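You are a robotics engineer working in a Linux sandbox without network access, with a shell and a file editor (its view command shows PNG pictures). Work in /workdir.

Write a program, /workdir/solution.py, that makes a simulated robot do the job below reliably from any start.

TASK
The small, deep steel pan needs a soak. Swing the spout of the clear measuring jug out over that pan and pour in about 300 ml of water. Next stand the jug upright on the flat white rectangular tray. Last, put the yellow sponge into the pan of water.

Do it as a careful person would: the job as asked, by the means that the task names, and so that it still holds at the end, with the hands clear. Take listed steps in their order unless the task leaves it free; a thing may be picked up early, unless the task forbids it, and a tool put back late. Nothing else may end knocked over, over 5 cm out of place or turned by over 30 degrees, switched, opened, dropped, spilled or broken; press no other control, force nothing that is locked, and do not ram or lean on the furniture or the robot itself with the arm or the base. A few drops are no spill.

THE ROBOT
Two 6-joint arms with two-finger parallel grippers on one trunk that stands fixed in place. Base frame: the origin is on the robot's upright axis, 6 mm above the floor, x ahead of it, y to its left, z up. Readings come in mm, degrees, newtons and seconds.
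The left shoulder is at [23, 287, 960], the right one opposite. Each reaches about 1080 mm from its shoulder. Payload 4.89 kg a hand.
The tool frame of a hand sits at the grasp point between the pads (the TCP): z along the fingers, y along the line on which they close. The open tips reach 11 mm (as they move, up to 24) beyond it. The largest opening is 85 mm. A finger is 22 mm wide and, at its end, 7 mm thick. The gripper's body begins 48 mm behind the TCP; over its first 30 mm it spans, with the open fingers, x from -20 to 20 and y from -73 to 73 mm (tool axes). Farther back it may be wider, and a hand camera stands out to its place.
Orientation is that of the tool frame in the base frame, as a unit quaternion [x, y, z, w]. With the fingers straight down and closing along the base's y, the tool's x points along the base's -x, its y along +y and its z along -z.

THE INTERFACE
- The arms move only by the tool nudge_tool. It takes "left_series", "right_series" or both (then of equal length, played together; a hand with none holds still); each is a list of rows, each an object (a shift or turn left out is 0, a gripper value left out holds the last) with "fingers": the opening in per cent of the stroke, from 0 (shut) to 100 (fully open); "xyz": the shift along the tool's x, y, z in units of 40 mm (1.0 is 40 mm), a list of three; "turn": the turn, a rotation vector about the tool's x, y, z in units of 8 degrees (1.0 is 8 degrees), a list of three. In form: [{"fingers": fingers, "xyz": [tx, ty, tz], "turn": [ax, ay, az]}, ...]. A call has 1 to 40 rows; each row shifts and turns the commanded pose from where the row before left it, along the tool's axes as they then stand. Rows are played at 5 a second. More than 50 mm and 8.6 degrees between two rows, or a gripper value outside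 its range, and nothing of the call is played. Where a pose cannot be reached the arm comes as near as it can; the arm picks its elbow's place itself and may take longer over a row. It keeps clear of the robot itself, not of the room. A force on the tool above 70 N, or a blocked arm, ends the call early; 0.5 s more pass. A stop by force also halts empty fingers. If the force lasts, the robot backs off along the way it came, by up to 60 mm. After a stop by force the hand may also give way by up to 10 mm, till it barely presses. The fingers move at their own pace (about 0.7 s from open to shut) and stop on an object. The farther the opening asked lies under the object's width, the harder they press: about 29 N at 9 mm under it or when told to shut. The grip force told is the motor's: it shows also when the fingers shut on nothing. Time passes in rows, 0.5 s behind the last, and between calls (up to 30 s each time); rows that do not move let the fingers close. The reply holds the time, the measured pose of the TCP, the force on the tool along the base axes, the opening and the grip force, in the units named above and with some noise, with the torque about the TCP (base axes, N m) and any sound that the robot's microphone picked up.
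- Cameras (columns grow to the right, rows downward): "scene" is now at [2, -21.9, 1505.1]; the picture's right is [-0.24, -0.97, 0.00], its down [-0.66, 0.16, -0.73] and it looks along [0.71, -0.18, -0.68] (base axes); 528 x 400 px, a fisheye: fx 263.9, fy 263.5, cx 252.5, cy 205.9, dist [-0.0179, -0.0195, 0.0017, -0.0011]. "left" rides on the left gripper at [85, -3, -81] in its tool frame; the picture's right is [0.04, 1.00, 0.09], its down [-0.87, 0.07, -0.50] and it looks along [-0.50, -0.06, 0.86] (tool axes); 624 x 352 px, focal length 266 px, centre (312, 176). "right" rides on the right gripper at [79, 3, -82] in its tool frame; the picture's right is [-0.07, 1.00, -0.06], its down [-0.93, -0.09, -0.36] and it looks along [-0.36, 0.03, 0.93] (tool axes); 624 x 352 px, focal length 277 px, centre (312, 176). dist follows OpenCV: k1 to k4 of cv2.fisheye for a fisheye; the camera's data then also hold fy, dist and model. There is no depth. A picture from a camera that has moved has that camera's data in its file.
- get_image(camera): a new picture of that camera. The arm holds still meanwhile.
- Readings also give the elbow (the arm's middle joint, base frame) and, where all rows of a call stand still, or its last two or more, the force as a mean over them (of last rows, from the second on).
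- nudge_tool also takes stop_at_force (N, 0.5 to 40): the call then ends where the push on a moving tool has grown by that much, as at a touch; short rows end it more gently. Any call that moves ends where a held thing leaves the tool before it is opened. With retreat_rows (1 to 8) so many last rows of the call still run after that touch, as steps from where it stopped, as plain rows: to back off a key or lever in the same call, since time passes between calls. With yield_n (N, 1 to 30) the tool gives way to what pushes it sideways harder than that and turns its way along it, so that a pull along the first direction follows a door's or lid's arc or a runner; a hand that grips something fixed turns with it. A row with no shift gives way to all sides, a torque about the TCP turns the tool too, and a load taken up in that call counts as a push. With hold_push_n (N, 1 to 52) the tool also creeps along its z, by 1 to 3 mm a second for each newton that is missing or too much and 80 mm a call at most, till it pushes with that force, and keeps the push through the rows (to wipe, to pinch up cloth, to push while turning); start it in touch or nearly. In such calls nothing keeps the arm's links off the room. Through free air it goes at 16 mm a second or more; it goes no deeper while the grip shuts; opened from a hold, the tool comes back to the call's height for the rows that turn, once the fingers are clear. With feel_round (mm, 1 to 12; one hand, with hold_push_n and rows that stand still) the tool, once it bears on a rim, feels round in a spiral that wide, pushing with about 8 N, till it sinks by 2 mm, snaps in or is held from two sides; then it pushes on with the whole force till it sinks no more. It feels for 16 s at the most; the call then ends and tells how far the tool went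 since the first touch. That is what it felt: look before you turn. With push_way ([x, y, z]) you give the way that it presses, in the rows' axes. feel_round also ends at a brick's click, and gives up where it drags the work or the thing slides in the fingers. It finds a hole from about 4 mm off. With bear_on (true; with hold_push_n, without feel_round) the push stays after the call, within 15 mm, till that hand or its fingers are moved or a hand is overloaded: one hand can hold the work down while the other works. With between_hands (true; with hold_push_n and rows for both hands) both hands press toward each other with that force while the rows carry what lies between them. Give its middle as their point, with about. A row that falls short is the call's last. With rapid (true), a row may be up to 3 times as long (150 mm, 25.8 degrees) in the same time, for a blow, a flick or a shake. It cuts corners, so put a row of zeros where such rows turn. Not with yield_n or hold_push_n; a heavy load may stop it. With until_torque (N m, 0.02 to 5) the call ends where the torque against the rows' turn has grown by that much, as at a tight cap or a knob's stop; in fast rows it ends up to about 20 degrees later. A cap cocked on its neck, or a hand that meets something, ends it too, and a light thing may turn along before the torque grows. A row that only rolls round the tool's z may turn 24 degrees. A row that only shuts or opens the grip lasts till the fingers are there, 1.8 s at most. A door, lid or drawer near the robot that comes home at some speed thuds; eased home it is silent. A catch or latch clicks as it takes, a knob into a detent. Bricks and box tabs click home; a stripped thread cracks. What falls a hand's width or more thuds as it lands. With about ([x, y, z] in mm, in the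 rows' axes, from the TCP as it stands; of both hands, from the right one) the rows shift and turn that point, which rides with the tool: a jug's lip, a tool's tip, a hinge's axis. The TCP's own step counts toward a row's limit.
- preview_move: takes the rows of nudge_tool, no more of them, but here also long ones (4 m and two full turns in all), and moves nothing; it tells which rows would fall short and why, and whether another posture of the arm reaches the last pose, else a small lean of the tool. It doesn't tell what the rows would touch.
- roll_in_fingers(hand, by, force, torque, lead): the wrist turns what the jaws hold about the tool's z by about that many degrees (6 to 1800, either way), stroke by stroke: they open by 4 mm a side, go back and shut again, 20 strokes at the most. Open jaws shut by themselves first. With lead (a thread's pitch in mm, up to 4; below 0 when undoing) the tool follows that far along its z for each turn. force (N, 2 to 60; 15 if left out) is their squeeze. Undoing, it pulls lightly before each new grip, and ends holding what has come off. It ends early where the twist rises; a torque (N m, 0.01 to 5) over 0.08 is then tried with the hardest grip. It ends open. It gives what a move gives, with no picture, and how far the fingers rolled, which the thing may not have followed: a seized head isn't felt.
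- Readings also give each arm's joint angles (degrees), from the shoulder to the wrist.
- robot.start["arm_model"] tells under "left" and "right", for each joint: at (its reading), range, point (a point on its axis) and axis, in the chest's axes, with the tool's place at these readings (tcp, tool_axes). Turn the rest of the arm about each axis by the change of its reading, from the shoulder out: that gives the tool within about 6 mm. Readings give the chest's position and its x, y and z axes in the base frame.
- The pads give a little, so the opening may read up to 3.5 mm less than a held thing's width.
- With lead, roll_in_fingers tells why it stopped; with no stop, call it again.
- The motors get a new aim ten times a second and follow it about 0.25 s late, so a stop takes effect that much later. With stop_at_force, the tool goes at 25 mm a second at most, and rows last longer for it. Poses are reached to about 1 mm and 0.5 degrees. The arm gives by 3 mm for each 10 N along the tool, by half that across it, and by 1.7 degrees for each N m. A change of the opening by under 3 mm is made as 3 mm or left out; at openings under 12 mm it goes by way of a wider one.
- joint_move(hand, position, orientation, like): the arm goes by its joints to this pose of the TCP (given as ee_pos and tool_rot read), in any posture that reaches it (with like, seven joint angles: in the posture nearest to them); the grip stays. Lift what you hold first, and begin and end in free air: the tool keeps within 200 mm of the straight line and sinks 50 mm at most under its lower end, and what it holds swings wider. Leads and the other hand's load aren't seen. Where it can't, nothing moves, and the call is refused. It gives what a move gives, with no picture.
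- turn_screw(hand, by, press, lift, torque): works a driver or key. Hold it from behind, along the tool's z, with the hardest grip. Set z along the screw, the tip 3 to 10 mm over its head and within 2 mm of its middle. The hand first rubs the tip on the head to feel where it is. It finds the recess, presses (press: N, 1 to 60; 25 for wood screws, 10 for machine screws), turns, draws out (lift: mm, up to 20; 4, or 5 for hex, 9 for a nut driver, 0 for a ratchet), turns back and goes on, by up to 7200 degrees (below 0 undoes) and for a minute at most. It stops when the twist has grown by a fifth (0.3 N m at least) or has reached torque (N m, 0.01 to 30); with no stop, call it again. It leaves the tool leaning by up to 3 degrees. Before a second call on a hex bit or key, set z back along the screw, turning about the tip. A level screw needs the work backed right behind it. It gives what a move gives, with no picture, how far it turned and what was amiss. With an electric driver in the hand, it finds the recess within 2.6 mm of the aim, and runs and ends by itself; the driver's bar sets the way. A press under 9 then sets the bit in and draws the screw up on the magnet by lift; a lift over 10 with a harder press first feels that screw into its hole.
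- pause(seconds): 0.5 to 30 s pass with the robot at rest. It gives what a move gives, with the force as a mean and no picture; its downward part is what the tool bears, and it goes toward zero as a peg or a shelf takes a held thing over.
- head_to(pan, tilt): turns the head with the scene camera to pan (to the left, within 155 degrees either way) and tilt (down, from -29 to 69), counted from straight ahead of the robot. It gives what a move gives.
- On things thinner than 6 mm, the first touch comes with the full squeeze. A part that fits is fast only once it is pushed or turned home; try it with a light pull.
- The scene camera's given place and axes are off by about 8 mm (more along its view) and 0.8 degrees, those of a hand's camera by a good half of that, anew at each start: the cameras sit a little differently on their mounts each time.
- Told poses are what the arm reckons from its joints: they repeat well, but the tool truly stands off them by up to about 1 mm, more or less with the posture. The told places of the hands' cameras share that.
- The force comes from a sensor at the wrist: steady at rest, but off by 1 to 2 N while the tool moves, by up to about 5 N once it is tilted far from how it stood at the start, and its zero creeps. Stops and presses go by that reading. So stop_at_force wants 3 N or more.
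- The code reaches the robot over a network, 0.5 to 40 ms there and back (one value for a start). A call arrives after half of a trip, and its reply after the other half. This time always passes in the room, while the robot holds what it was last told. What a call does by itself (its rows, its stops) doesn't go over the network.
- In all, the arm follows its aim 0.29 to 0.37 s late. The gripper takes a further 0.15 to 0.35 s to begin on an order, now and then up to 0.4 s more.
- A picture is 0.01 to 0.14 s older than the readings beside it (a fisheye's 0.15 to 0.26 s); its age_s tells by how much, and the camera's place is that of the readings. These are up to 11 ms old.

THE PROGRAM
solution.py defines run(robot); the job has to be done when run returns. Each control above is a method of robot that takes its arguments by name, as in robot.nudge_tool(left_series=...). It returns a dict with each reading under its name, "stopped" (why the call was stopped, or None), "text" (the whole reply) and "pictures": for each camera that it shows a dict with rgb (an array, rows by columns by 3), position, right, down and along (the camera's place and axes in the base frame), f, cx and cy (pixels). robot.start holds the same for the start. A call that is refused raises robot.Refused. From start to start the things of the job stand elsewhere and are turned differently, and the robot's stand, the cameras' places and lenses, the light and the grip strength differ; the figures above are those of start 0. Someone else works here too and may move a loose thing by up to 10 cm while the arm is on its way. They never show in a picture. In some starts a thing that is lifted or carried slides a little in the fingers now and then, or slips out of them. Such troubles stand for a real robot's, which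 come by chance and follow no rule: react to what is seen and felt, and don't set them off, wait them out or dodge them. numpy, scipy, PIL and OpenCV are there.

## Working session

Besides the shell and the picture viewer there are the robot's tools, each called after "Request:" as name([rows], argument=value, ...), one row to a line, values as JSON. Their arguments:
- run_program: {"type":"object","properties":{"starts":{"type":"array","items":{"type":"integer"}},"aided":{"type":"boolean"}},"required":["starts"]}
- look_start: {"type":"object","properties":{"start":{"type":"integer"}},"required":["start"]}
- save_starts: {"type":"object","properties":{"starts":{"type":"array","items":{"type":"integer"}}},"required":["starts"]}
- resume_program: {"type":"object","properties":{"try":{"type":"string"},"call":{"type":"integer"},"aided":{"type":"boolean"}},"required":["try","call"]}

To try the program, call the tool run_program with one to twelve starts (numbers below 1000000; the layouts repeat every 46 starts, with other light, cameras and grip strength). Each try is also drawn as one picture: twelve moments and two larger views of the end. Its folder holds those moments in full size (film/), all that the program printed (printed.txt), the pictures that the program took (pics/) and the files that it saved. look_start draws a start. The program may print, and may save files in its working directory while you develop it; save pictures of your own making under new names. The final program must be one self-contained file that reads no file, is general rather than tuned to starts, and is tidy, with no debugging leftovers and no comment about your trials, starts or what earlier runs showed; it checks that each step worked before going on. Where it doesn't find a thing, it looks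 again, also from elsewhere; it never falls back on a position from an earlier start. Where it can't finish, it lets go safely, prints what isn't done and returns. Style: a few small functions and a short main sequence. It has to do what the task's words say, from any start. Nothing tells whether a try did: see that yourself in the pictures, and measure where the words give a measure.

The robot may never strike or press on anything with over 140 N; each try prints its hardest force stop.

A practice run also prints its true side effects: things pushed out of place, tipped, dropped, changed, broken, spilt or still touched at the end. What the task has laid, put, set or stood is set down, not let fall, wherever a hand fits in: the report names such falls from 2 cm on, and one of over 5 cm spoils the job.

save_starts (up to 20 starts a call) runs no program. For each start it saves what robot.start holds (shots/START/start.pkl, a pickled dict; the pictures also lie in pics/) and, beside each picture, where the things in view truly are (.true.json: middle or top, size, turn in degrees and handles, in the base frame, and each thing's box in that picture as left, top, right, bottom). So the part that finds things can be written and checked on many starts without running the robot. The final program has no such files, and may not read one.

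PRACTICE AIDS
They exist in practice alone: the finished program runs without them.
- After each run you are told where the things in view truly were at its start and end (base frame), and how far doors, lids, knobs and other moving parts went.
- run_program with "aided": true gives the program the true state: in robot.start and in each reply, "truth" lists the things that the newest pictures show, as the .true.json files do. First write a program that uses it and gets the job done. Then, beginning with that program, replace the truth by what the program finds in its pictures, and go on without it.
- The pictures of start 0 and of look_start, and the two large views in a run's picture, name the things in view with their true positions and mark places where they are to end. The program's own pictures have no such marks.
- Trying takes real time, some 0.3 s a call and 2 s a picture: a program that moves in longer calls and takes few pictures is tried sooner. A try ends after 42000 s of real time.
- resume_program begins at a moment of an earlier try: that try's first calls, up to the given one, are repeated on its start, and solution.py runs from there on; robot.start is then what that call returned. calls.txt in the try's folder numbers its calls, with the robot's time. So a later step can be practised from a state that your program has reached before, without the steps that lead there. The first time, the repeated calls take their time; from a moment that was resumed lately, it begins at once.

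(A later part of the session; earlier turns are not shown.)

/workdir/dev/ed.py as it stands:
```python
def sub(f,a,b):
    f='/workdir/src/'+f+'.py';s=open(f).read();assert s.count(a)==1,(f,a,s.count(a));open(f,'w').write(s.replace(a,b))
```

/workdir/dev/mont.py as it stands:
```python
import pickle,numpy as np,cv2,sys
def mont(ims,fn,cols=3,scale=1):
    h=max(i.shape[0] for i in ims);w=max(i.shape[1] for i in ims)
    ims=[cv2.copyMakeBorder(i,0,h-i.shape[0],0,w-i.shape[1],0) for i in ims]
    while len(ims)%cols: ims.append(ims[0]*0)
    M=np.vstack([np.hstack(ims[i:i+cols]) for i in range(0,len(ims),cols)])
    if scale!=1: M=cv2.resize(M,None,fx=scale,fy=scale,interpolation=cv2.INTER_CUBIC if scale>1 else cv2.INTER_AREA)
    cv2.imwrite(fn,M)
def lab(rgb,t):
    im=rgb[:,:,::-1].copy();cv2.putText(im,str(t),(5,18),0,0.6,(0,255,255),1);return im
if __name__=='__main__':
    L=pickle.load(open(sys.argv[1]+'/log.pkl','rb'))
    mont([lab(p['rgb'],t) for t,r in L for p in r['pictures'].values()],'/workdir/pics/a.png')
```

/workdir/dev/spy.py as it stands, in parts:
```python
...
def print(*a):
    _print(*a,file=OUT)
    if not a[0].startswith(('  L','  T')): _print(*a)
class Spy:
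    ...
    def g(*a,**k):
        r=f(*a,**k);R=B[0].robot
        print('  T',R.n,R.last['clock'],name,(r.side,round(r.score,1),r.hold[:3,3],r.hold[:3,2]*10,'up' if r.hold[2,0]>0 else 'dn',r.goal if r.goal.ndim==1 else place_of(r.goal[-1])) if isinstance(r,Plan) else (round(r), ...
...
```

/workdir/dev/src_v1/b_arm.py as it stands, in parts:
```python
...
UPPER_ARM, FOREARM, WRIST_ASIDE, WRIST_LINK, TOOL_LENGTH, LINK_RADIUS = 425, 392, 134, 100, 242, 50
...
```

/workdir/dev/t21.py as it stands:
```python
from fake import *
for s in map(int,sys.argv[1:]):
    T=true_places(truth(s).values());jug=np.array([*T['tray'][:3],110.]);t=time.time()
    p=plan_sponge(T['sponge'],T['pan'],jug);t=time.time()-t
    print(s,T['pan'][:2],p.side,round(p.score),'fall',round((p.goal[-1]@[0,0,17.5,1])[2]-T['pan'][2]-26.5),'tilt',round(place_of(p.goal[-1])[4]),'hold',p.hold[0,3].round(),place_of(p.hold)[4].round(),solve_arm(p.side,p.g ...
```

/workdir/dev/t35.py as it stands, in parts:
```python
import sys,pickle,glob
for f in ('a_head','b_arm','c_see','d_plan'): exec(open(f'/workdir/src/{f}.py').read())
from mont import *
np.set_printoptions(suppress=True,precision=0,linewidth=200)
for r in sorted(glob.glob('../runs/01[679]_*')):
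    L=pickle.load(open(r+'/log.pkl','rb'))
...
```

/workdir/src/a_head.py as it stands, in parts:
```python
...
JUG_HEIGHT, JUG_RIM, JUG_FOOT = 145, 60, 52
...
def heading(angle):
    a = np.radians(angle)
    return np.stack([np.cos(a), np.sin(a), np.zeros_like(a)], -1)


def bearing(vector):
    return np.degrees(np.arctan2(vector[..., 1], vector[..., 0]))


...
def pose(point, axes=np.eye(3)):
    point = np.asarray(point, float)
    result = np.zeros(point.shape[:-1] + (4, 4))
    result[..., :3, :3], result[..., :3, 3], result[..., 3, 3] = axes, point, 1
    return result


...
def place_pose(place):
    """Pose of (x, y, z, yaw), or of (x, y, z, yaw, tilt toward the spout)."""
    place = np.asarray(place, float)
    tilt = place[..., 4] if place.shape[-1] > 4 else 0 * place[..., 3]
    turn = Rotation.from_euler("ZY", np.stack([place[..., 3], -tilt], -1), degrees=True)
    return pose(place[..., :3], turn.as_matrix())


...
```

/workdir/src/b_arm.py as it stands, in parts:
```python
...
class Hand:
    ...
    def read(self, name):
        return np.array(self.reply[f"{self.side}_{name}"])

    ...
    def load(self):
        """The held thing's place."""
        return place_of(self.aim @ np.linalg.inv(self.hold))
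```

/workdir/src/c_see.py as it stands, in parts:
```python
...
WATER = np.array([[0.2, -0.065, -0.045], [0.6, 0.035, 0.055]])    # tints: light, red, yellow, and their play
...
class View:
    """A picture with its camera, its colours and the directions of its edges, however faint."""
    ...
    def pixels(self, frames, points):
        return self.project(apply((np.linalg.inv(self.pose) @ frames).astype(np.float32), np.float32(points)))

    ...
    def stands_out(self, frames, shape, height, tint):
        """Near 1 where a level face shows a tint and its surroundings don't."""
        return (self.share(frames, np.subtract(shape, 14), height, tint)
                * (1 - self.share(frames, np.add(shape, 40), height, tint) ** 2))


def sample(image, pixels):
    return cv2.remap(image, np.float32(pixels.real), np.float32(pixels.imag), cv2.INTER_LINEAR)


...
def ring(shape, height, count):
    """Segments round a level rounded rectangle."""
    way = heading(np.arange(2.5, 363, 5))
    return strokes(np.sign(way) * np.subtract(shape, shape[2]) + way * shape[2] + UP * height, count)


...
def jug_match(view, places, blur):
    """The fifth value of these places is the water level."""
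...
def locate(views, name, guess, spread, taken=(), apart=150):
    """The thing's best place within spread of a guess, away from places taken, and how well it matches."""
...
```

```bash
cd /workdir/dev; python3 - <<'EOF'
import sys; sys.path.insert(0,'/workdir/dev')
from ed import sub
sub('b_arm','TOOL_LENGTH, LINK_RADIUS = 425, 392, 134, 100, 242, 50','TOOL_LENGTH, LINK_RADIUS = 425, 392, 134, 100, 242, 60')
sub('b_arm','[LINK_RADIUS] * 9 + [55, 40,','[LINK_RADIUS] * 9 + [50, 50, 55, 40,')
sub('b_arm','np.linspace(bend, end, 6)','np.linspace(bend, end, 8)')
sub('b_arm','.min() < 2 * LINK_RADIUS + 15','.min() < 2 * LINK_RADIUS')
EOF
cat clear.py; (python3 t21.py $(seq 0 22) > /tmp/r1.txt 2>&1 & python3 t21.py $(seq 23 45) > /tmp/r2.txt 2>&1; wait); cat /tmp/r1.txt /tmp/r2.txt
```

```text
from fake import *
O=pickle.load(open('/tmp/rows.pkl','rb'))
B=np.vstack([HAND_BALLS,CAMERA_BALL,[0,0,-10,30]])
def balls(side,F):
    J,L=solve_arm(side,F);m=[1,-1 if side=='left' else 1,1]
    sh=(ARM_BASE+137*heading(J[...,0]+90))*m
    L=np.concatenate([L,((sh+L[...,0,:])/2)[...,None,:]],-2)
    return np.concatenate([apply(F,B[:,:3]),L],-2),np.r_[B[:,3],70,[50]*(L.shape[-2]-1)]
PP=()
for n,rows in O.items():
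    res={}
    def low(k,v,ids):
        i=np.argmin(v)
        if k not in res or v[i]<res[k][0]: res[k]=(int(v[i]),int(ids[i]))
    for c in SIDES:
        r=[x for x in rows if x[1]==c];ids=np.array([x[0] for x in r]);F=np.array([x[2][c] for x in r]);o=SIDES[c=='left'];P,R=balls(c,F)
        Q,S=balls(o,np.array([x[2][o] for x in r]))
        low('arm',(np.linalg.norm(P[:,:,None]-Q[:,None],axis=-1)-R[:,None]-S).min((1,2)),ids)
        for k,p in enumerate(PP[1:]):
            Q,S=balls(o,tool_pose(o,np.array(p,float)));low(k,(np.linalg.norm(P[:,:,None]-Q,axis=-1)-R[:,None]-S).min((1,2)),ids)
        low('head',(np.linalg.norm(P-[0,0,1505],axis=-1)-R).min(1),ids)
        low('joint',joint_room(solve_arm(c,F)[0]),ids)
        J=np.array([x[4][:3] for x in r]);d=P-J[:,None];free=np.array([x[3]!='jug' for x in r])
        cl=np.hypot(np.maximum(np.linalg.norm(d[...,:2],axis=-1)-65,0),np.maximum(d[...,2]-150,0))-R
        low('jug',np.where(free,cl[:,[0,1,6,*range(8,len(R))]].min(1),999),ids)
        pan=r[0][5];low('wall',(np.linalg.norm(pan[:2])+120-np.linalg.norm(P[...,:2],axis=-1)-R).min(1),ids)
        low('links',(P[:,8:,2]-R[8:]).min(1)-pan[2],ids);low('top',-(P[...,2]+R).max(1),ids)
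        low('jump',-np.abs(np.diff(solve_arm(c,F)[0],axis=0)).max(1),ids)
    print(n,' '.join(f'{k}:{v[0]}@{v[1]}' for k,v in res.items()))
0 [1012.  -32.] right -17 fall 16 tilt 1 hold -22.0 22.0 [  29.   58.   44.  121.  102. -149.   12.   73.   11.  107.   82.  161.] 8.4
1 [986. 225.] left 3 fall 0 tilt 0 hold -22.0 -8.0 [ -1.  33.  83. 124.  90.   4.   5.  69.  15.  92.  92.  12.] 8.6
2 [1012.  170.] left -1 fall 2 tilt -2 hold -29.0 17.0 [   2.   30.   92.  137.   94. -165.    8.   69.   15.   99.   94. -165.] 8.4
3 [835.  37.] left 7 fall 0 tilt 0 hold 0.0 -1.0 [  7.  37.  77. 114.  90.  12.  17.  58.  36.  95.  90.  13.] 8.6
4 [943.  46.] left 3 fall 0 tilt 0 hold 15.0 21.0 [   8.   36.   84.  140.   95. -167.   17.   72.   12.  104.   99. -157.] 8.3
5 [977. 114.] left 0 fall 0 tilt 0 hold 6.0 18.0 [   7.   37.   83.  137.   95. -164.    9.   71.   17.  105.   85.  164.] 8.3
6 [687. 801.] left 6 fall 0 tilt 0 hold -0.0 -1.0 [-42.  16. 107. 124.  90.  -1. -42.  36.  75. 111.  90. -33.] 8.6
7 [948.  60.] left 5 fall 0 tilt 0 hold -31.0 -7.0 [  8.  35.  81. 122.  91.   6.  14.  66.  21.  94.  91.   4.] 8.9
8 [900. 100.] left 7 fall 0 tilt 0 hold 0.0 -3.0 [  1.  38.  74. 115.  90.   5.  13.  66.  22.  90.  91.  23.] 8.5
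9 [991.  -6.] right -12 fall 11 tilt 12 hold 19.0 22.0 [  29.   56.   46.  121.  102. -149.   14.   75.   12.  118.   79.  163.] 8.3
10 [945.  49.] left 4 fall 0 tilt 0 hold -29.0 -8.0 [  7.  35.  82. 124.  91.   9.  14.  67.  21.  95.  89.  -7.] 8.6
11 [878.   7.] left 7 fall 0 tilt 0 hold 0.0 -5.0 [  7.  41.  70. 116.  91.   9.  19.  66.  21.  92.  92.  21.] 8.6
12 [973. 227.] left 6 fall 0 tilt 0 hold -4.0 -8.0 [  3.  39.  72. 119.  91.   7.   4.  66.  21.  94.  91.   7.] 8.4
13 [ 842. -569.] right 6 fall 0 tilt 0 hold 0.0 -0.0 [ -8.  34.  79. 113.  90.  33. -20.  45.  58. 103.  90.  59.] 8.5
14 [993.  10.] left -11 fall 11 tilt 7 hold 18.0 24.0 [  12.   43.   73.  140.   95. -168.   14.   75.   11.  117.   80.  164.] 8.3
15 [851.  42.] left 7 fall 0 tilt 0 hold 0.0 -0.0 [  6.  39.  71. 110.  90.  10.  17.  61.  29.  90.  90.   1.] 8.3
16 [974. -77.] right 1 fall 0 tilt 0 hold 10.0 24.0 [  29.   61.   38.  120.  103. -149.   11.   70.   19.  113.   82.  163.] 8.2
17 [949.  37.] left 3 fall 0 tilt 0 hold 4.0 19.0 [   8.   34.   87.  140.   95. -166.   17.   73.   13.  104.   95. -165.] 8.3
18 [990. -72.] right -4 fall 4 tilt 5 hold 20.0 22.0 [  25.   56.   49.  124.  101. -151.   11.   74.   14.  113.   80.  160.] 8.7
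19 [ 916. -114.] right 6 fall 0 tilt 0 hold 0.0 16.0 [  26.   57.   43.  113.   98. -148.   12.   58.   40.  112.   96. -156.] 8.5
20 [958. 199.] left 6 fall 0 tilt 0 hold 0.0 -7.0 [  5.  35.  80. 122.  91.  11.   5.  66.  22.  94.  91.   6.] 8.6
21 [969.   7.] left -4 fall 3 tilt 3 hold 10.0 21.0 [   9.   35.   85.  141.   95. -167.   16.   74.   11.  109.   84.  167.] 9.1
22 [996.  51.] left -8 fall 6 tilt 7 hold 13.0 22.0 [   9.   38.   83.  143.   95. -168.   11.   75.   11.  112.   76.  154.] 8.8
23 [905. -86.] right -3 fall 4 tilt -5 hold -36.0 22.0 [  27.   60.   39.  118.  102. -148.   15.   51.   53.  121.   96. -162.] 8.4
24 [961. -33.] left -9 fall 6 tilt -2 hold -30.0 20.0 [  12.   40.   78.  137.   94. -168.   17.   73.   11.  101.   85.  165.] 8.4
25 [903. -49.] right 0 fall 0 tilt 0 hold 0.0 24.0 [  31.   63.   36.  121.  100. -156.   19.   61.   38.  116.  107. -137.] 8.2
26 [882.  90.] left 7 fall 0 tilt 0 hold 0.0 -2.0 [  0.  36.  77. 115.  90.   4.  13.  61.  30.  93.  90.  11.] 8.4
27 [1021.  168.] left -4 fall 4 tilt 4 hold 11.0 21.0 [   8.   42.   73.  135.   95. -168.    5.   74.   12.  110.   84.  166.] 8.4
28 [948.   0.] left 2 fall 0 tilt 0 hold 28.0 29.0 [  10.   39.   84.  151.   98. -165.   19.   74.   15.  116.   99. -163.] 8.2
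29 [944.  97.] left 6 fall 0 tilt 0 hold -25.0 -5.0 [  1.  39.  74. 118.  91.   6.  12.  67.  21.  93.  91.   8.] 8.3
30 [933. -10.] left 3 fall 0 tilt 0 hold 4.0 23.0 [  10.   43.   72.  137.   96. -166.   20.   73.   13.  108.   97. -163.] 8.4
31 [987. 183.] left 5 fall 0 tilt 0 hold -33.0 -7.0 [  8.  41.  70. 118.  91.  10.   7.  66.  21.  94.  91.  10.] 8.4
32 [850. -66.] left 5 fall 0 tilt 0 hold 1.0 -8.0 [ 12.  44.  64. 115.  91.   9.  24.  66.  21.  94.  93.  20.] 8.1
33 [1006.   45.] left -17 fall 15 tilt 17 hold 32.0 21.0 [  10.   47.   64.  131.   95. -168.   10.   75.   12.  121.   71.  154.] 8.0
34 [839. -52.] left 7 fall 0 tilt 0 hold -0.0 -5.0 [ 11.  46.  60. 111.  91.  11.  23.  66.  21.  92.  92.  17.] 8.3
35 [989.   3.] left -15 fall 15 tilt 1 hold -24.0 22.0 [  11.   37.   84.  142.   95. -168.   18.   73.   11.  106.   96. -166.] 8.4
36 [988.  93.] left 0 fall 0 tilt 0 hold 0.0 20.0 [   9.   36.   83.  139.   96. -164.   10.   71.   15.  106.   84.  163.] 8.4
37 [ 892. -103.] right 4 fall 0 tilt 0 hold -1.0 22.0 [  26.   60.   39.  118.  101. -151.   16.   55.   48.  120.  103. -146.] 8.4
38 [968.  -5.] right -4 fall 3 tilt -3 hold -34.0 19.0 [  33.   56.   45.  116.  102. -143.   15.   71.   13.  100.   86.  165.] 8.2
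39 [921.  72.] left 6 fall 0 tilt 0 hold -4.0 -8.0 [  3.  36.  78. 122.  91.  10.  14.  66.  21.  95.  91.   5.] 8.4
40 [704. 788.] left 6 fall 0 tilt 0 hold 0.0 -0.0 [-46.  14. 109. 124.  90.  -7. -40.  38.  72. 110.  90. -22.] 8.4
41 [1040.  184.] left -10 fall 9 tilt 10 hold 17.0 21.0 [   7.   44.   70.  135.   95. -167.    4.   75.   12.  117.   81.  165.] 8.5
42 [1009.   44.] left -15 fall 14 tilt 1 hold -22.0 20.0 [  12.   38.   80.  138.   95. -167.   12.   72.   11.  105.   85.  166.] 8.4
43 [934. 100.] left 6 fall 0 tilt 0 hold -13.0 -5.0 [  1.  31.  87. 124.  91.   7.  12.  67.  21.  93.  90.  -1.] 8.4
44 [982.  60.] left -4 fall 6 tilt -7 hold -38.0 -20.0 [ 16.  35.  85. 140.  95.  13.  13.  69.  16.  98.  89.  -5.] 8.5
45 [1012.   88.] left -13 fall 11 tilt 12 hold 28.0 21.0 [   5.   40.   79.  139.   95. -167.   10.   75.   13.  120.   80.  164.] 8.7
```

```bash
cd /workdir/dev; cat > t37.py <<'EOF'
# survey: true jug score against best false one
import sys,pickle,glob,os
for f in ('a_head','b_arm','c_see','d_plan'): exec(open(f'/workdir/src/{f}.py').read())
from mont import *
np.set_printoptions(suppress=True,precision=0,linewidth=200)
def data():
    if not os.path.exists('/tmp/surveys.pkl'):
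        D=[]
        for r in sorted(glob.glob('../runs/01[679]_*')+glob.glob('../runs/02*')):
            if not os.path.exists(r+'/log.pkl'): continue
            L=pickle.load(open(r+'/log.pkl','rb'))
            S=[x for t,x in L if t.startswith('survey') and np.linalg.norm((x['T']['jug']-x['T']['tray'])[:2])>100]
            D+=[(r[8:].replace('start','')+':'+str(x['n']),x['pictures']['scene'],x['T']) for x in S[:3]]
        pickle.dump(D,open('/tmp/surveys.pkl','wb'))
    return pickle.load(open('/tmp/surveys.pkl','rb'))
if __name__=='__main__':
  ims=[]
  for n,p,T in data():
    v=View(p);way=bearing(np.array(p['along']));g=np.array([*750*heading(way)[:2],880,0,67.5])
    t,s=locate([v],'jug',np.array([*T['jug'][:2],880,0,67.5]),[35,35,0,180,25])
    f,q=locate([v],'jug',g,[550,550,0,180,25],[T['pan'],t])
    tint=lambda x:v.stands_out(place_pose(x[None,:4]),[JUG_FOOT]*3,x[4],WATER)[0]
    print(n,f'true {s:.2f} (tint {tint(t):.2f}) false {q:.2f} (tint {tint(f):.2f})',f[:2],'<<<' if q>s*.75 else '',flush=True)
    if q>.75*s:
        im=p['rgb'].copy()
        for x,c in ((t,(0,255,0)),(f,(255,0,0))):
            u=v.pixels(place_pose(x[None,:4]),ring([75]*3,x[4],20)[:,0])[0];cv2.polylines(im,[np.c_[u.real,u.imag].astype(np.int32)],True,c)
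        ims.append(lab(im,n))
  mont(ims,'/workdir/pics/a.png',3,1)
EOF
python3 t37.py
```

```text
016_0:4 true 0.30 (tint 0.99) false 0.13 (tint 0.52) [1042. -640.] 
016_1:4 true 0.23 (tint 0.99) false 0.24 (tint 0.78) [1150. -379.] <<<
016_14:4 true 0.30 (tint 0.97) false 0.23 (tint 0.86) [1109. -536.] <<<
016_23:4 true 0.36 (tint 0.99) false 0.15 (tint 0.44) [ 984. -636.] 
016_24:4 true 0.29 (tint 1.00) false 0.17 (tint 0.83) [618.  20.] 
016_31:4 true 0.22 (tint 0.96) false 0.15 (tint 0.85) [1101. -355.] 
016_33:4 true 0.33 (tint 0.98) false 0.14 (tint 0.39) [ 987. -458.] 
016_35:4 true 0.31 (tint 1.00) false 0.17 (tint 0.78) [1023. -497.] 
016_41:4 true 0.38 (tint 0.97) false 0.17 (tint 0.75) [307. 266.] 
016_41:17 true 0.37 (tint 0.96) false 0.23 (tint 0.84) [1165. -460.] 
016_42:4 true 0.30 (tint 0.96) false 0.20 (tint 0.77) [633.  22.] 
016_45:4 true 0.19 (tint 0.97) false 0.06 (tint 0.32) [1052. -566.] 
016_9:4 true 0.25 (tint 0.98) false 0.12 (tint 0.78) [416.  21.] 
017_100:4 true 0.29 (tint 0.90) false 0.09 (tint 0.54) [486.  87.] 
017_102:4 true 0.28 (tint 0.99) false 0.18 (tint 0.82) [568. 171.] 
017_103:4 true 0.27 (tint 0.99) false 0.10 (tint 0.58) [511.  94.] 
017_104:4 true 0.36 (tint 1.00) false 0.11 (tint 0.39) [1078. -523.] 
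017_24:4 true 0.29 (tint 1.00) false 0.17 (tint 0.83) [618.  20.] 
017_41:4 true 0.37 (tint 0.95) false 0.18 (tint 0.75) [314. 268.] 
017_94:4 true 0.39 (tint 0.99) false 0.25 (tint 0.73) [1164. -450.] 
017_95:4 true 0.33 (tint 0.99) false 0.10 (tint 0.45) [501.  65.] 
017_96:4 true 0.23 (tint 0.83) false 0.18 (tint 0.83) [488.  41.] <<<
017_97:4 true 0.37 (tint 1.00) false 0.14 (tint 0.32) [1058. -539.] 
017_98:4 true 0.37 (tint 0.96) false 0.19 (tint 0.74) [520. 353.] 
017_99:4 true 0.35 (tint 0.99) false 0.15 (tint 0.68) [281. 292.] 
019_0:4 true 0.29 (tint 0.99) false 0.11 (tint 0.53) [1047. -644.] 
019_14:4 true 0.30 (tint 0.97) false 0.23 (tint 0.81) [1107. -535.] <<<
019_14:22 true 0.31 (tint 0.95) false 0.21 (tint 0.78) [315. 268.] 
019_28:4 true 0.26 (tint 0.98) false 0.19 (tint 0.82) [1083. -404.] 
019_29:4 true 0.15 (tint 0.85) false 0.24 (tint 0.91) [305. 303.] <<<
019_29:22 true 0.19 (tint 0.91) false 0.24 (tint 0.90) [308. 333.] <<<
019_29:40 true 0.17 (tint 0.85) false 0.24 (tint 0.91) [310. 335.] <<<
019_30:4 true 0.31 (tint 0.97) false 0.20 (tint 0.59) [1002. -707.] 
019_30:75 true 0.26 (tint 0.99) false 0.16 (tint 0.82) [686. -16.] 
019_32:4 true 0.24 (tint 0.99) false 0.04 (tint 0.24) [637. 128.] 
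019_34:4 true 0.38 (tint 0.99) false 0.15 (tint 0.69) [614. -22.] 
019_36:4 true 0.31 (tint 0.98) false 0.23 (tint 0.78) [1052. -574.] 
019_37:4 true 0.29 (tint 0.99) false 0.22 (tint 0.78) [1053. -629.] <<<
019_38:4 true 0.31 (tint 0.99) false 0.05 (tint 0.26) [ 861. -573.] 
019_39:4 true 0.35 (tint 1.00) false 0.13 (tint 0.55) [1003. -567.] 
019_45:4 true 0.19 (tint 0.97) false 0.06 (tint 0.32) [1052. -566.] 
019_45:26 true 0.19 (tint 0.97) false 0.09 (tint 0.61) [836. 471.] 
```

View /workdir/pics/a.png

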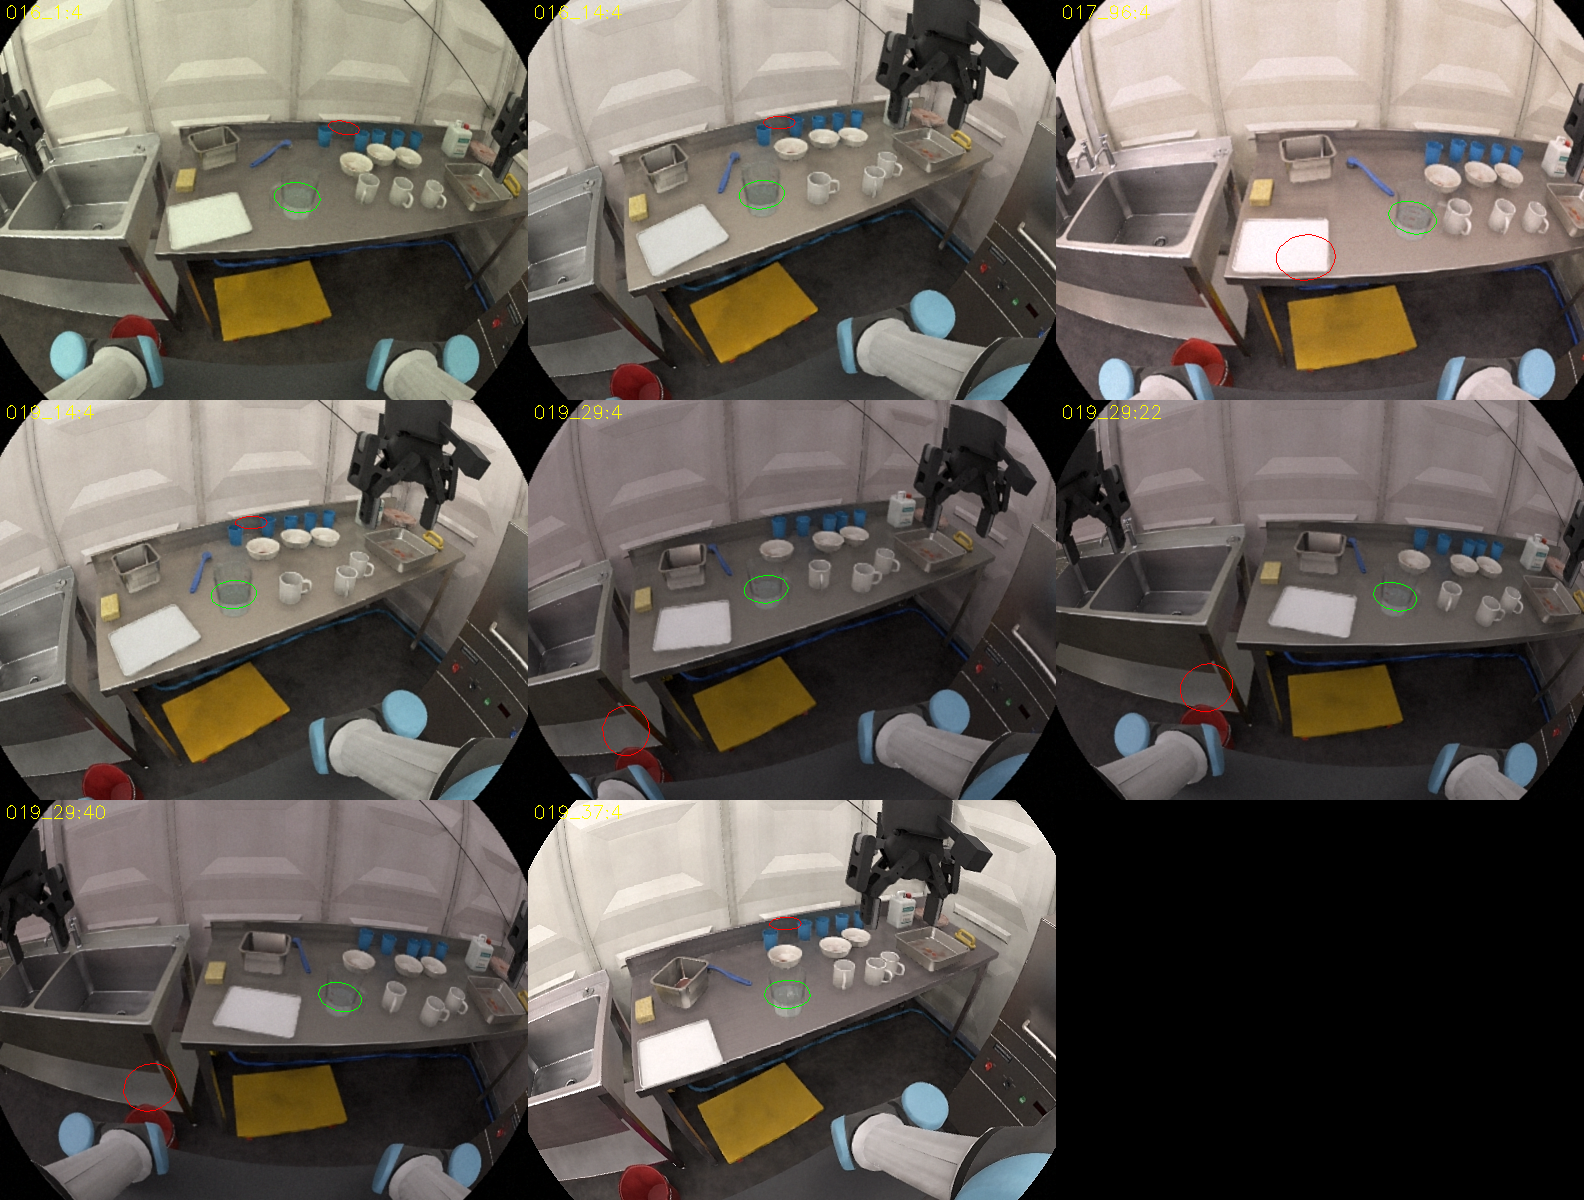

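```bash
cd /workdir/dev; cat > t38.py <<'EOF'
# close looks: true and false two-view jug scores
import sys,pickle,glob,os
for f in ('a_head','b_arm','c_see','d_plan'): exec(open(f'/workdir/src/{f}.py').read())
np.set_printoptions(suppress=True,precision=2,linewidth=200)
part=int(sys.argv[1]);out=[]
for r in sorted(glob.glob('../runs/01[679]_*'))[part::2]:
    L=[(t,x) for t,x in pickle.load(open(r+'/log.pkl','rb')) if t.startswith('find')];seen=set()
    for (t,x),(u,y) in zip(L,L[1:]):
        if t!=u or y['n']-x['n']>3 or (t in seen and t!='find:jug'): continue
        seen.add(t);V=[View(list(z['pictures'].values())[0]) for z in (y,x)];T=y['T']['jug']
        aim=(V[0].pose@[0,-36,300,1])[:3];g=np.array([*aim[:2],y['T']['pan'][2],0,67.5 if np.linalg.norm((T-y['T']['tray'])[:2])>100 else 30])
        p,s=locate(V,'jug',g,[120,120,4,180,25]);ok=np.linalg.norm(p[:2]-T[:2])<15
        m=[jug_match(v,p[None],1)[0] for v in V];F=place_pose(p[None,:4])
        inner=[np.median(sample(v.colour,v.pixels(F,ring([38]*3,p[4],24)[:,0]))[0],0) for v in V];outer=[sample(v.colour,v.pixels(F,ring([80]*3,0,24)[:,0]))[0] for v in V]
        out.append((ok,min(m),s,r[8:],t,y['n'],g[4],np.mean([i-np.median(o,0) for i,o in zip(inner,outer)],0),np.mean([np.abs(o-np.median(o,0)).mean(0) for o in outer],0)))
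pickle.dump(out,open(f'/tmp/c{part}.pkl','wb'))
EOF
(python3 t38.py 0 & python3 t38.py 1; wait); python3 - <<'EOF'
import pickle,numpy as np
np.set_printoptions(suppress=True,precision=2,linewidth=200)
O=pickle.load(open('/tmp/c0.pkl','rb'))+pickle.load(open('/tmp/c1.pkl','rb'))
T=sorted([o for o in O if o[0]],key=lambda o:o[1]);F=sorted([o for o in O if not o[0]],key=lambda o:-o[1]);print(len(T),len(F))
for o in T[:14]+F[:24]: print(o[0],'%.2f %.2f'%o[1:3],*o[3:])
for S in (T,F): print(np.percentile([np.r_[o[7],o[8]] for o in S if o[6]>40],[0,5,50,95,100],axis=0))
EOF
```

```text
80 124
True 0.19 0.29 016_start9 find:jug 62 30.0 [-0.12 -0.03 -0.02] [0.05 0.   0.01]
True 0.27 0.28 017_start104 find:jug 16 67.5 [-0.   -0.03 -0.01] [0.11 0.02 0.02]
True 0.29 0.32 016_start24 find:jug 62 30.0 [-0.09 -0.03 -0.01] [0.05 0.   0.01]
True 0.29 0.33 017_start24 find:jug 75 30.0 [-0.07 -0.03 -0.02] [0.04 0.01 0.01]
True 0.30 0.34 019_start37 find:jug 75 30.0 [-0.15 -0.03 -0.02] [0.06 0.   0.01]
True 0.30 0.32 016_start42 find:jug 84 30.0 [-0.09 -0.01 -0.01] [0.03 0.01 0.  ]
True 0.30 0.37 016_start9 find:jug 16 67.5 [ 0.05 -0.03 -0.04] [0.09 0.01 0.02]
True 0.31 0.36 017_start99 find:jug 76 30.0 [-0.06 -0.03 -0.02] [0.02 0.01 0.01]
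True 0.32 0.35 017_start95 find:jug 75 30.0 [-0.15 -0.04 -0.03] [0.04 0.01 0.  ]
True 0.32 0.37 016_start24 find:jug 16 67.5 [ 0.05 -0.04 -0.03] [0.11 0.01 0.01]
True 0.32 0.36 017_start24 find:jug 16 67.5 [ 0.05 -0.04 -0.03] [0.11 0.01 0.01]
True 0.33 0.41 019_start32 find:jug 74 30.0 [-0.05 -0.03 -0.02] [0.1  0.01 0.01]
True 0.33 0.34 019_start45 find:jug 38 67.5 [-0.04 -0.06 -0.02] [0.09 0.02 0.01]
True 0.33 0.37 017_start104 find:jug 75 30.0 [-0.04 -0.03 -0.01] [0.03 0.   0.01]
False 0.31 0.34 019_start36 find:pan 8 67.5 [-0.28  0.22  0.13] [0.25 0.09 0.06]
False 0.30 0.31 016_start33 find:pan 8 67.5 [-0.04  0.2   0.12] [0.25 0.06 0.04]
False 0.29 0.30 017_start98 find:pan 8 67.5 [-0.04  0.2   0.1 ] [0.22 0.08 0.05]
False 0.28 0.28 019_start0 find:pan 8 67.5 [0.08 0.17 0.14] [0.22 0.06 0.06]
False 0.28 0.30 017_start95 find:pan 8 67.5 [-0.06  0.17  0.18] [0.17 0.06 0.05]
False 0.28 0.28 016_start35 find:pan 8 67.5 [-0.24  0.24  0.14] [0.17 0.1  0.07]
False 0.27 0.28 019_start30 find:pan 8 67.5 [-0.07  0.23  0.14] [0.21 0.07 0.04]
False 0.26 0.26 019_start0 find:sponge 106 30.0 [-0.14  0.1   0.24] [0.34 0.1  0.16]
False 0.25 0.27 016_start0 find:pan 8 67.5 [0.06 0.15 0.13] [0.28 0.07 0.06]
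False 0.25 0.26 016_start31 find:pan 8 67.5 [-0.07  0.15  0.04] [0.25 0.09 0.1 ]
False 0.24 0.25 019_start29 find:jug 172 67.5 [ 0.16 -0.02 -0.01] [0.45 0.05 0.27]
False 0.24 0.25 019_start29 find:jug 82 67.5 [ 0.23 -0.03 -0.  ] [0.4  0.05 0.29]
False 0.24 0.27 019_start29 find:pan 8 67.5 [0.02 0.18 0.12] [0.22 0.08 0.06]
False 0.24 0.27 016_start0 find:sponge 73 30.0 [0.18 0.01 0.31] [0.29 0.02 0.07]
False 0.24 0.25 016_start23 find:pan 8 67.5 [-0.08  0.18  0.14] [0.19 0.11 0.08]
False 0.24 0.27 019_start34 find:pan 8 67.5 [-0.19  0.2   0.14] [0.18 0.09 0.07]
False 0.24 0.24 016_start31 find:sponge 95 30.0 [0.14 0.04 0.28] [0.26 0.02 0.09]
False 0.24 0.25 017_start41 find:pan 8 67.5 [-0.12  0.19  0.17] [0.09 0.07 0.06]
False 0.24 0.28 017_start96 find:pan 8 67.5 [-0.37 -0.03 -0.03] [0.29 0.08 0.07]
False 0.23 0.25 016_start42 find:pan 8 67.5 [-0.16  0.21  0.18] [0.21 0.09 0.08]
False 0.23 0.25 019_start14 find:pan 8 67.5 [-0.32  0.2   0.11] [0.19 0.08 0.05]
False 0.23 0.25 016_start14 find:pan 8 67.5 [-0.32  0.21  0.11] [0.19 0.08 0.05]
False 0.23 0.25 019_start38 find:pan 8 67.5 [-0.33  0.26  0.16] [0.18 0.1  0.07]
False 0.23 0.28 017_start94 find:pan 8 67.5 [0.01 0.18 0.13] [0.26 0.1  0.07]
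[[-0.24 -0.06 -0.06  0.09  0.01  0.01]
 [-0.23 -0.06 -0.05  0.09  0.01  0.01]
 [-0.03 -0.05 -0.03  0.13  0.02  0.02]
 [ 0.09 -0.03 -0.01  0.23  0.03  0.04]
 [ 0.09 -0.02 -0.    0.29  0.03  0.12]]
[[-0.42 -0.03 -0.03  0.04  0.    0.01]
 [-0.33 -0.02 -0.02  0.07  0.01  0.01]
 [-0.03  0.15  0.11  0.23  0.07  0.06]
 [ 0.19  0.5   0.32  0.49  0.13  0.23]
 [ 0.5   0.51  0.34  0.64  0.19  0.32]]
```

```bash
cd /workdir/dev; cat > t39.py <<'EOF'
from t37 import *
np.set_printoptions(precision=3)
A=[];Bf=[]
for n,p,T in data():
    v=View(p);way=bearing(np.array(p['along']));g=np.array([*750*heading(way)[:2],880,0,67.5])
    t,s=locate([v],'jug',np.array([*T['jug'][:2],880,0,67.5]),[35,35,0,180,25]);taken=[T['pan'],t]
    def st(p):
        F=place_pose(p[None,:4]);i=sample(v.colour,v.pixels(F,ring([38]*3,p[4],12)[:,0]))[0];o=sample(v.colour,v.pixels(F,ring([85]*3,0,16)[:,0]))[0]
        return np.r_[i.mean(0)-np.median(o,0),np.abs(o-np.median(o,0)).mean(0),i.std(0)]
    A.append(st(t))
    for _ in range(3):
        f,q=locate([v],'jug',g,[550,550,0,180,25],taken);taken.append(f)
        if q>.12: Bf.append(st(f));print(n,round(q,2),f[:2].round(),Bf[-1])
for S in (A,Bf): print(np.percentile(S,[0,5,50,95,100],axis=0))
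EOF
python3 t39.py | tail -60
```

```text
017_102:4 0.14 [278. 264.] [0.128 0.035 0.061 0.406 0.294 0.176 0.285 0.146 0.176]
017_102:4 0.13 [ 941. -768.] [ 0.293 -0.024 -0.032  0.233  0.018  0.032  0.245  0.042  0.054]
017_24:4 0.17 [618.  20.] [ 0.003 -0.001 -0.     0.181  0.016  0.023  0.025  0.003  0.003]
017_41:4 0.18 [314. 268.] [ 0.557 -0.059 -0.097  0.296  0.331  0.17   0.041  0.003  0.005]
017_41:4 0.17 [1047. -456.] [-0.322 -0.103 -0.117  0.272  0.041  0.059  0.158  0.163  0.176]
017_94:4 0.25 [1164. -450.] [-0.051  0.018  0.037  0.156  0.184  0.217  0.034  0.006  0.014]
017_94:4 0.17 [ 885. -450.] [-0.028 -0.038 -0.092  0.115  0.016  0.055  0.029  0.006  0.013]
017_95:4 0.16 [ 991. -663.] [-0.231 -0.088 -0.132  0.354  0.054  0.071  0.351  0.079  0.095]
017_96:4 0.18 [488.  41.] [ 0.387 -0.066 -0.058  0.665  0.06   0.106  0.005  0.007  0.005]
017_96:4 0.15 [596. 177.] [-0.016  0.005  0.003  0.064  0.018  0.02   0.035  0.014  0.012]
017_97:4 0.14 [1058. -539.] [-0.185  0.     0.008  0.27   0.203  0.24   0.046  0.051  0.075]
017_97:4 0.15 [421. 115.] [ 1.021 -0.068 -0.098  0.601  0.067  0.197  0.001  0.     0.001]
017_98:4 0.19 [520. 353.] [ 0.391 -0.023 -0.046  0.28   0.012  0.03   0.004  0.002  0.002]
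017_98:4 0.16 [1229.  300.] [-0.109 -0.006 -0.028  0.238  0.032  0.061  0.049  0.009  0.03 ]
017_99:4 0.15 [281. 292.] [ 0.583 -0.04  -0.047  0.379  0.291  0.149  0.118  0.019  0.009]
017_99:4 0.13 [433.  96.] [ 0.916 -0.052 -0.058  0.614  0.07   0.202  0.011  0.003  0.002]
017_99:4 0.13 [593.  14.] [ 0.052 -0.007 -0.013  0.192  0.03   0.035  0.026  0.005  0.006]
019_0:4 0.12 [594. -96.] [-0.007  0.001 -0.002  0.164  0.025  0.015  0.036  0.005  0.007]
019_0:4 0.12 [596.  54.] [-0.002 -0.     0.001  0.162  0.027  0.017  0.031  0.004  0.007]
019_14:4 0.23 [1107. -535.] [-0.052 -0.034 -0.033  0.307  0.215  0.236  0.054  0.03   0.036]
019_14:4 0.15 [ 991. -869.] [-0.025 -0.037 -0.058  0.197  0.02   0.027  0.215  0.049  0.064]
019_14:4 0.15 [638. 100.] [0.006 0.    0.002 0.1   0.019 0.032 0.022 0.004 0.006]
019_14:22 0.21 [315. 268.] [ 0.448 -0.085 -0.055  0.284  0.34   0.166  0.042  0.005  0.008]
019_14:22 0.19 [1043. -511.] [-0.131 -0.018 -0.024  0.266  0.086  0.107  0.302  0.02   0.031]
019_14:22 0.14 [526.  75.] [ 0.306 -0.02  -0.028  0.58   0.049  0.068  0.009  0.003  0.004]
019_28:4 0.19 [1083. -404.] [-0.11  -0.021 -0.033  0.139  0.155  0.156  0.055  0.016  0.019]
019_28:4 0.15 [ 914. -544.] [-0.218 -0.089 -0.099  0.227  0.04   0.06   0.11   0.12   0.127]
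019_28:4 0.15 [ 928. -741.] [-0.473 -0.143 -0.183  0.154  0.047  0.061  0.093  0.144  0.146]
019_29:4 0.24 [305. 303.] [ 0.168 -0.054 -0.043  0.348  0.24   0.179  0.047  0.007  0.006]
019_29:4 0.13 [538.  16.] [ 0.699 -0.01  -0.004  0.667  0.062  0.123  0.011  0.004  0.004]
019_29:4 0.16 [1038. -516.] [ 0.176 -0.012 -0.024  0.286  0.034  0.057  0.381  0.028  0.045]
019_29:22 0.24 [308. 333.] [ 0.486 -0.078 -0.161  0.317  0.293  0.184  0.052  0.006  0.009]
019_29:22 0.15 [621.  23.] [ 0.525 -0.011 -0.026  0.266  0.015  0.026  0.026  0.006  0.005]
019_29:22 0.12 [1024. -330.] [-0.382 -0.258 -0.307  0.236  0.016  0.03   0.065  0.229  0.232]
019_29:40 0.24 [310. 335.] [ 0.521 -0.104 -0.174  0.292  0.284  0.189  0.042  0.007  0.01 ]
019_29:40 0.16 [648.  17.] [ 0.084 -0.003 -0.009  0.243  0.013  0.024  0.028  0.004  0.006]
019_29:40 0.14 [1035. -337.] [-0.321 -0.235 -0.28   0.244  0.021  0.038  0.077  0.231  0.234]
019_30:4 0.2 [1002. -707.] [ 0.374 -0.022 -0.059  0.237  0.013  0.026  0.155  0.014  0.025]
019_30:4 0.19 [704. -25.] [-0.012  0.     0.004  0.113  0.008  0.04   0.029  0.003  0.009]
019_30:4 0.15 [1023. -470.] [-0.278 -0.216 -0.262  0.25   0.079  0.123  0.041  0.22   0.264]
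019_30:75 0.16 [686. -16.] [-0.017  0.002  0.006  0.099  0.007  0.035  0.033  0.003  0.011]
019_30:75 0.12 [1031. -520.] [-0.135 -0.311 -0.389  0.21   0.108  0.143  0.111  0.251  0.277]
019_30:75 0.13 [561.  72.] [ 0.27  -0.016 -0.049  0.58   0.026  0.081  0.008  0.001  0.003]
019_34:4 0.15 [614. -22.] [-0.012 -0.002 -0.004  0.12   0.011  0.012  0.047  0.005  0.003]
019_36:4 0.23 [1052. -574.] [ 0.035 -0.023 -0.029  0.179  0.141  0.162  0.033  0.012  0.014]
019_36:4 0.13 [ 865. -473.] [ 0.214 -0.016 -0.02   0.146  0.012  0.019  0.242  0.032  0.057]
019_36:4 0.14 [634. 123.] [-0.01   0.001  0.     0.103  0.04   0.024  0.021  0.024  0.005]
019_37:4 0.22 [1053. -629.] [-0.238  0.065  0.084  0.259  0.191  0.204  0.034  0.015  0.013]
019_37:4 0.13 [ 937. -836.] [-0.551 -0.109 -0.161  0.357  0.077  0.094  0.316  0.123  0.147]
019_39:4 0.13 [1003. -567.] [-0.385 -0.193 -0.196  0.221  0.019  0.03   0.035  0.182  0.171]
[[-0.261 -0.105 -0.123  0.02   0.009  0.009  0.014  0.005  0.006]
 [-0.212 -0.103 -0.102  0.024  0.014  0.012  0.014  0.006  0.007]
 [-0.012 -0.068 -0.06   0.035  0.02   0.019  0.022  0.008  0.009]
 [ 0.045 -0.045 -0.033  0.097  0.029  0.032  0.043  0.018  0.014]
 [ 0.048 -0.027 -0.029  0.298  0.034  0.046  0.051  0.025  0.017]]
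[[-0.551 -0.311 -0.389  0.064  0.007  0.012  0.001  0.     0.001]
 [-0.382 -0.218 -0.264  0.1    0.011  0.016  0.007  0.003  0.003]
 [-0.007 -0.021 -0.031  0.238  0.047  0.068  0.041  0.009  0.013]
 [ 0.708  0.026  0.025  0.602  0.294  0.236  0.303  0.208  0.217]
 [ 1.021  0.303  0.31   0.772  0.352  0.282  0.587  0.251  0.277]]
```

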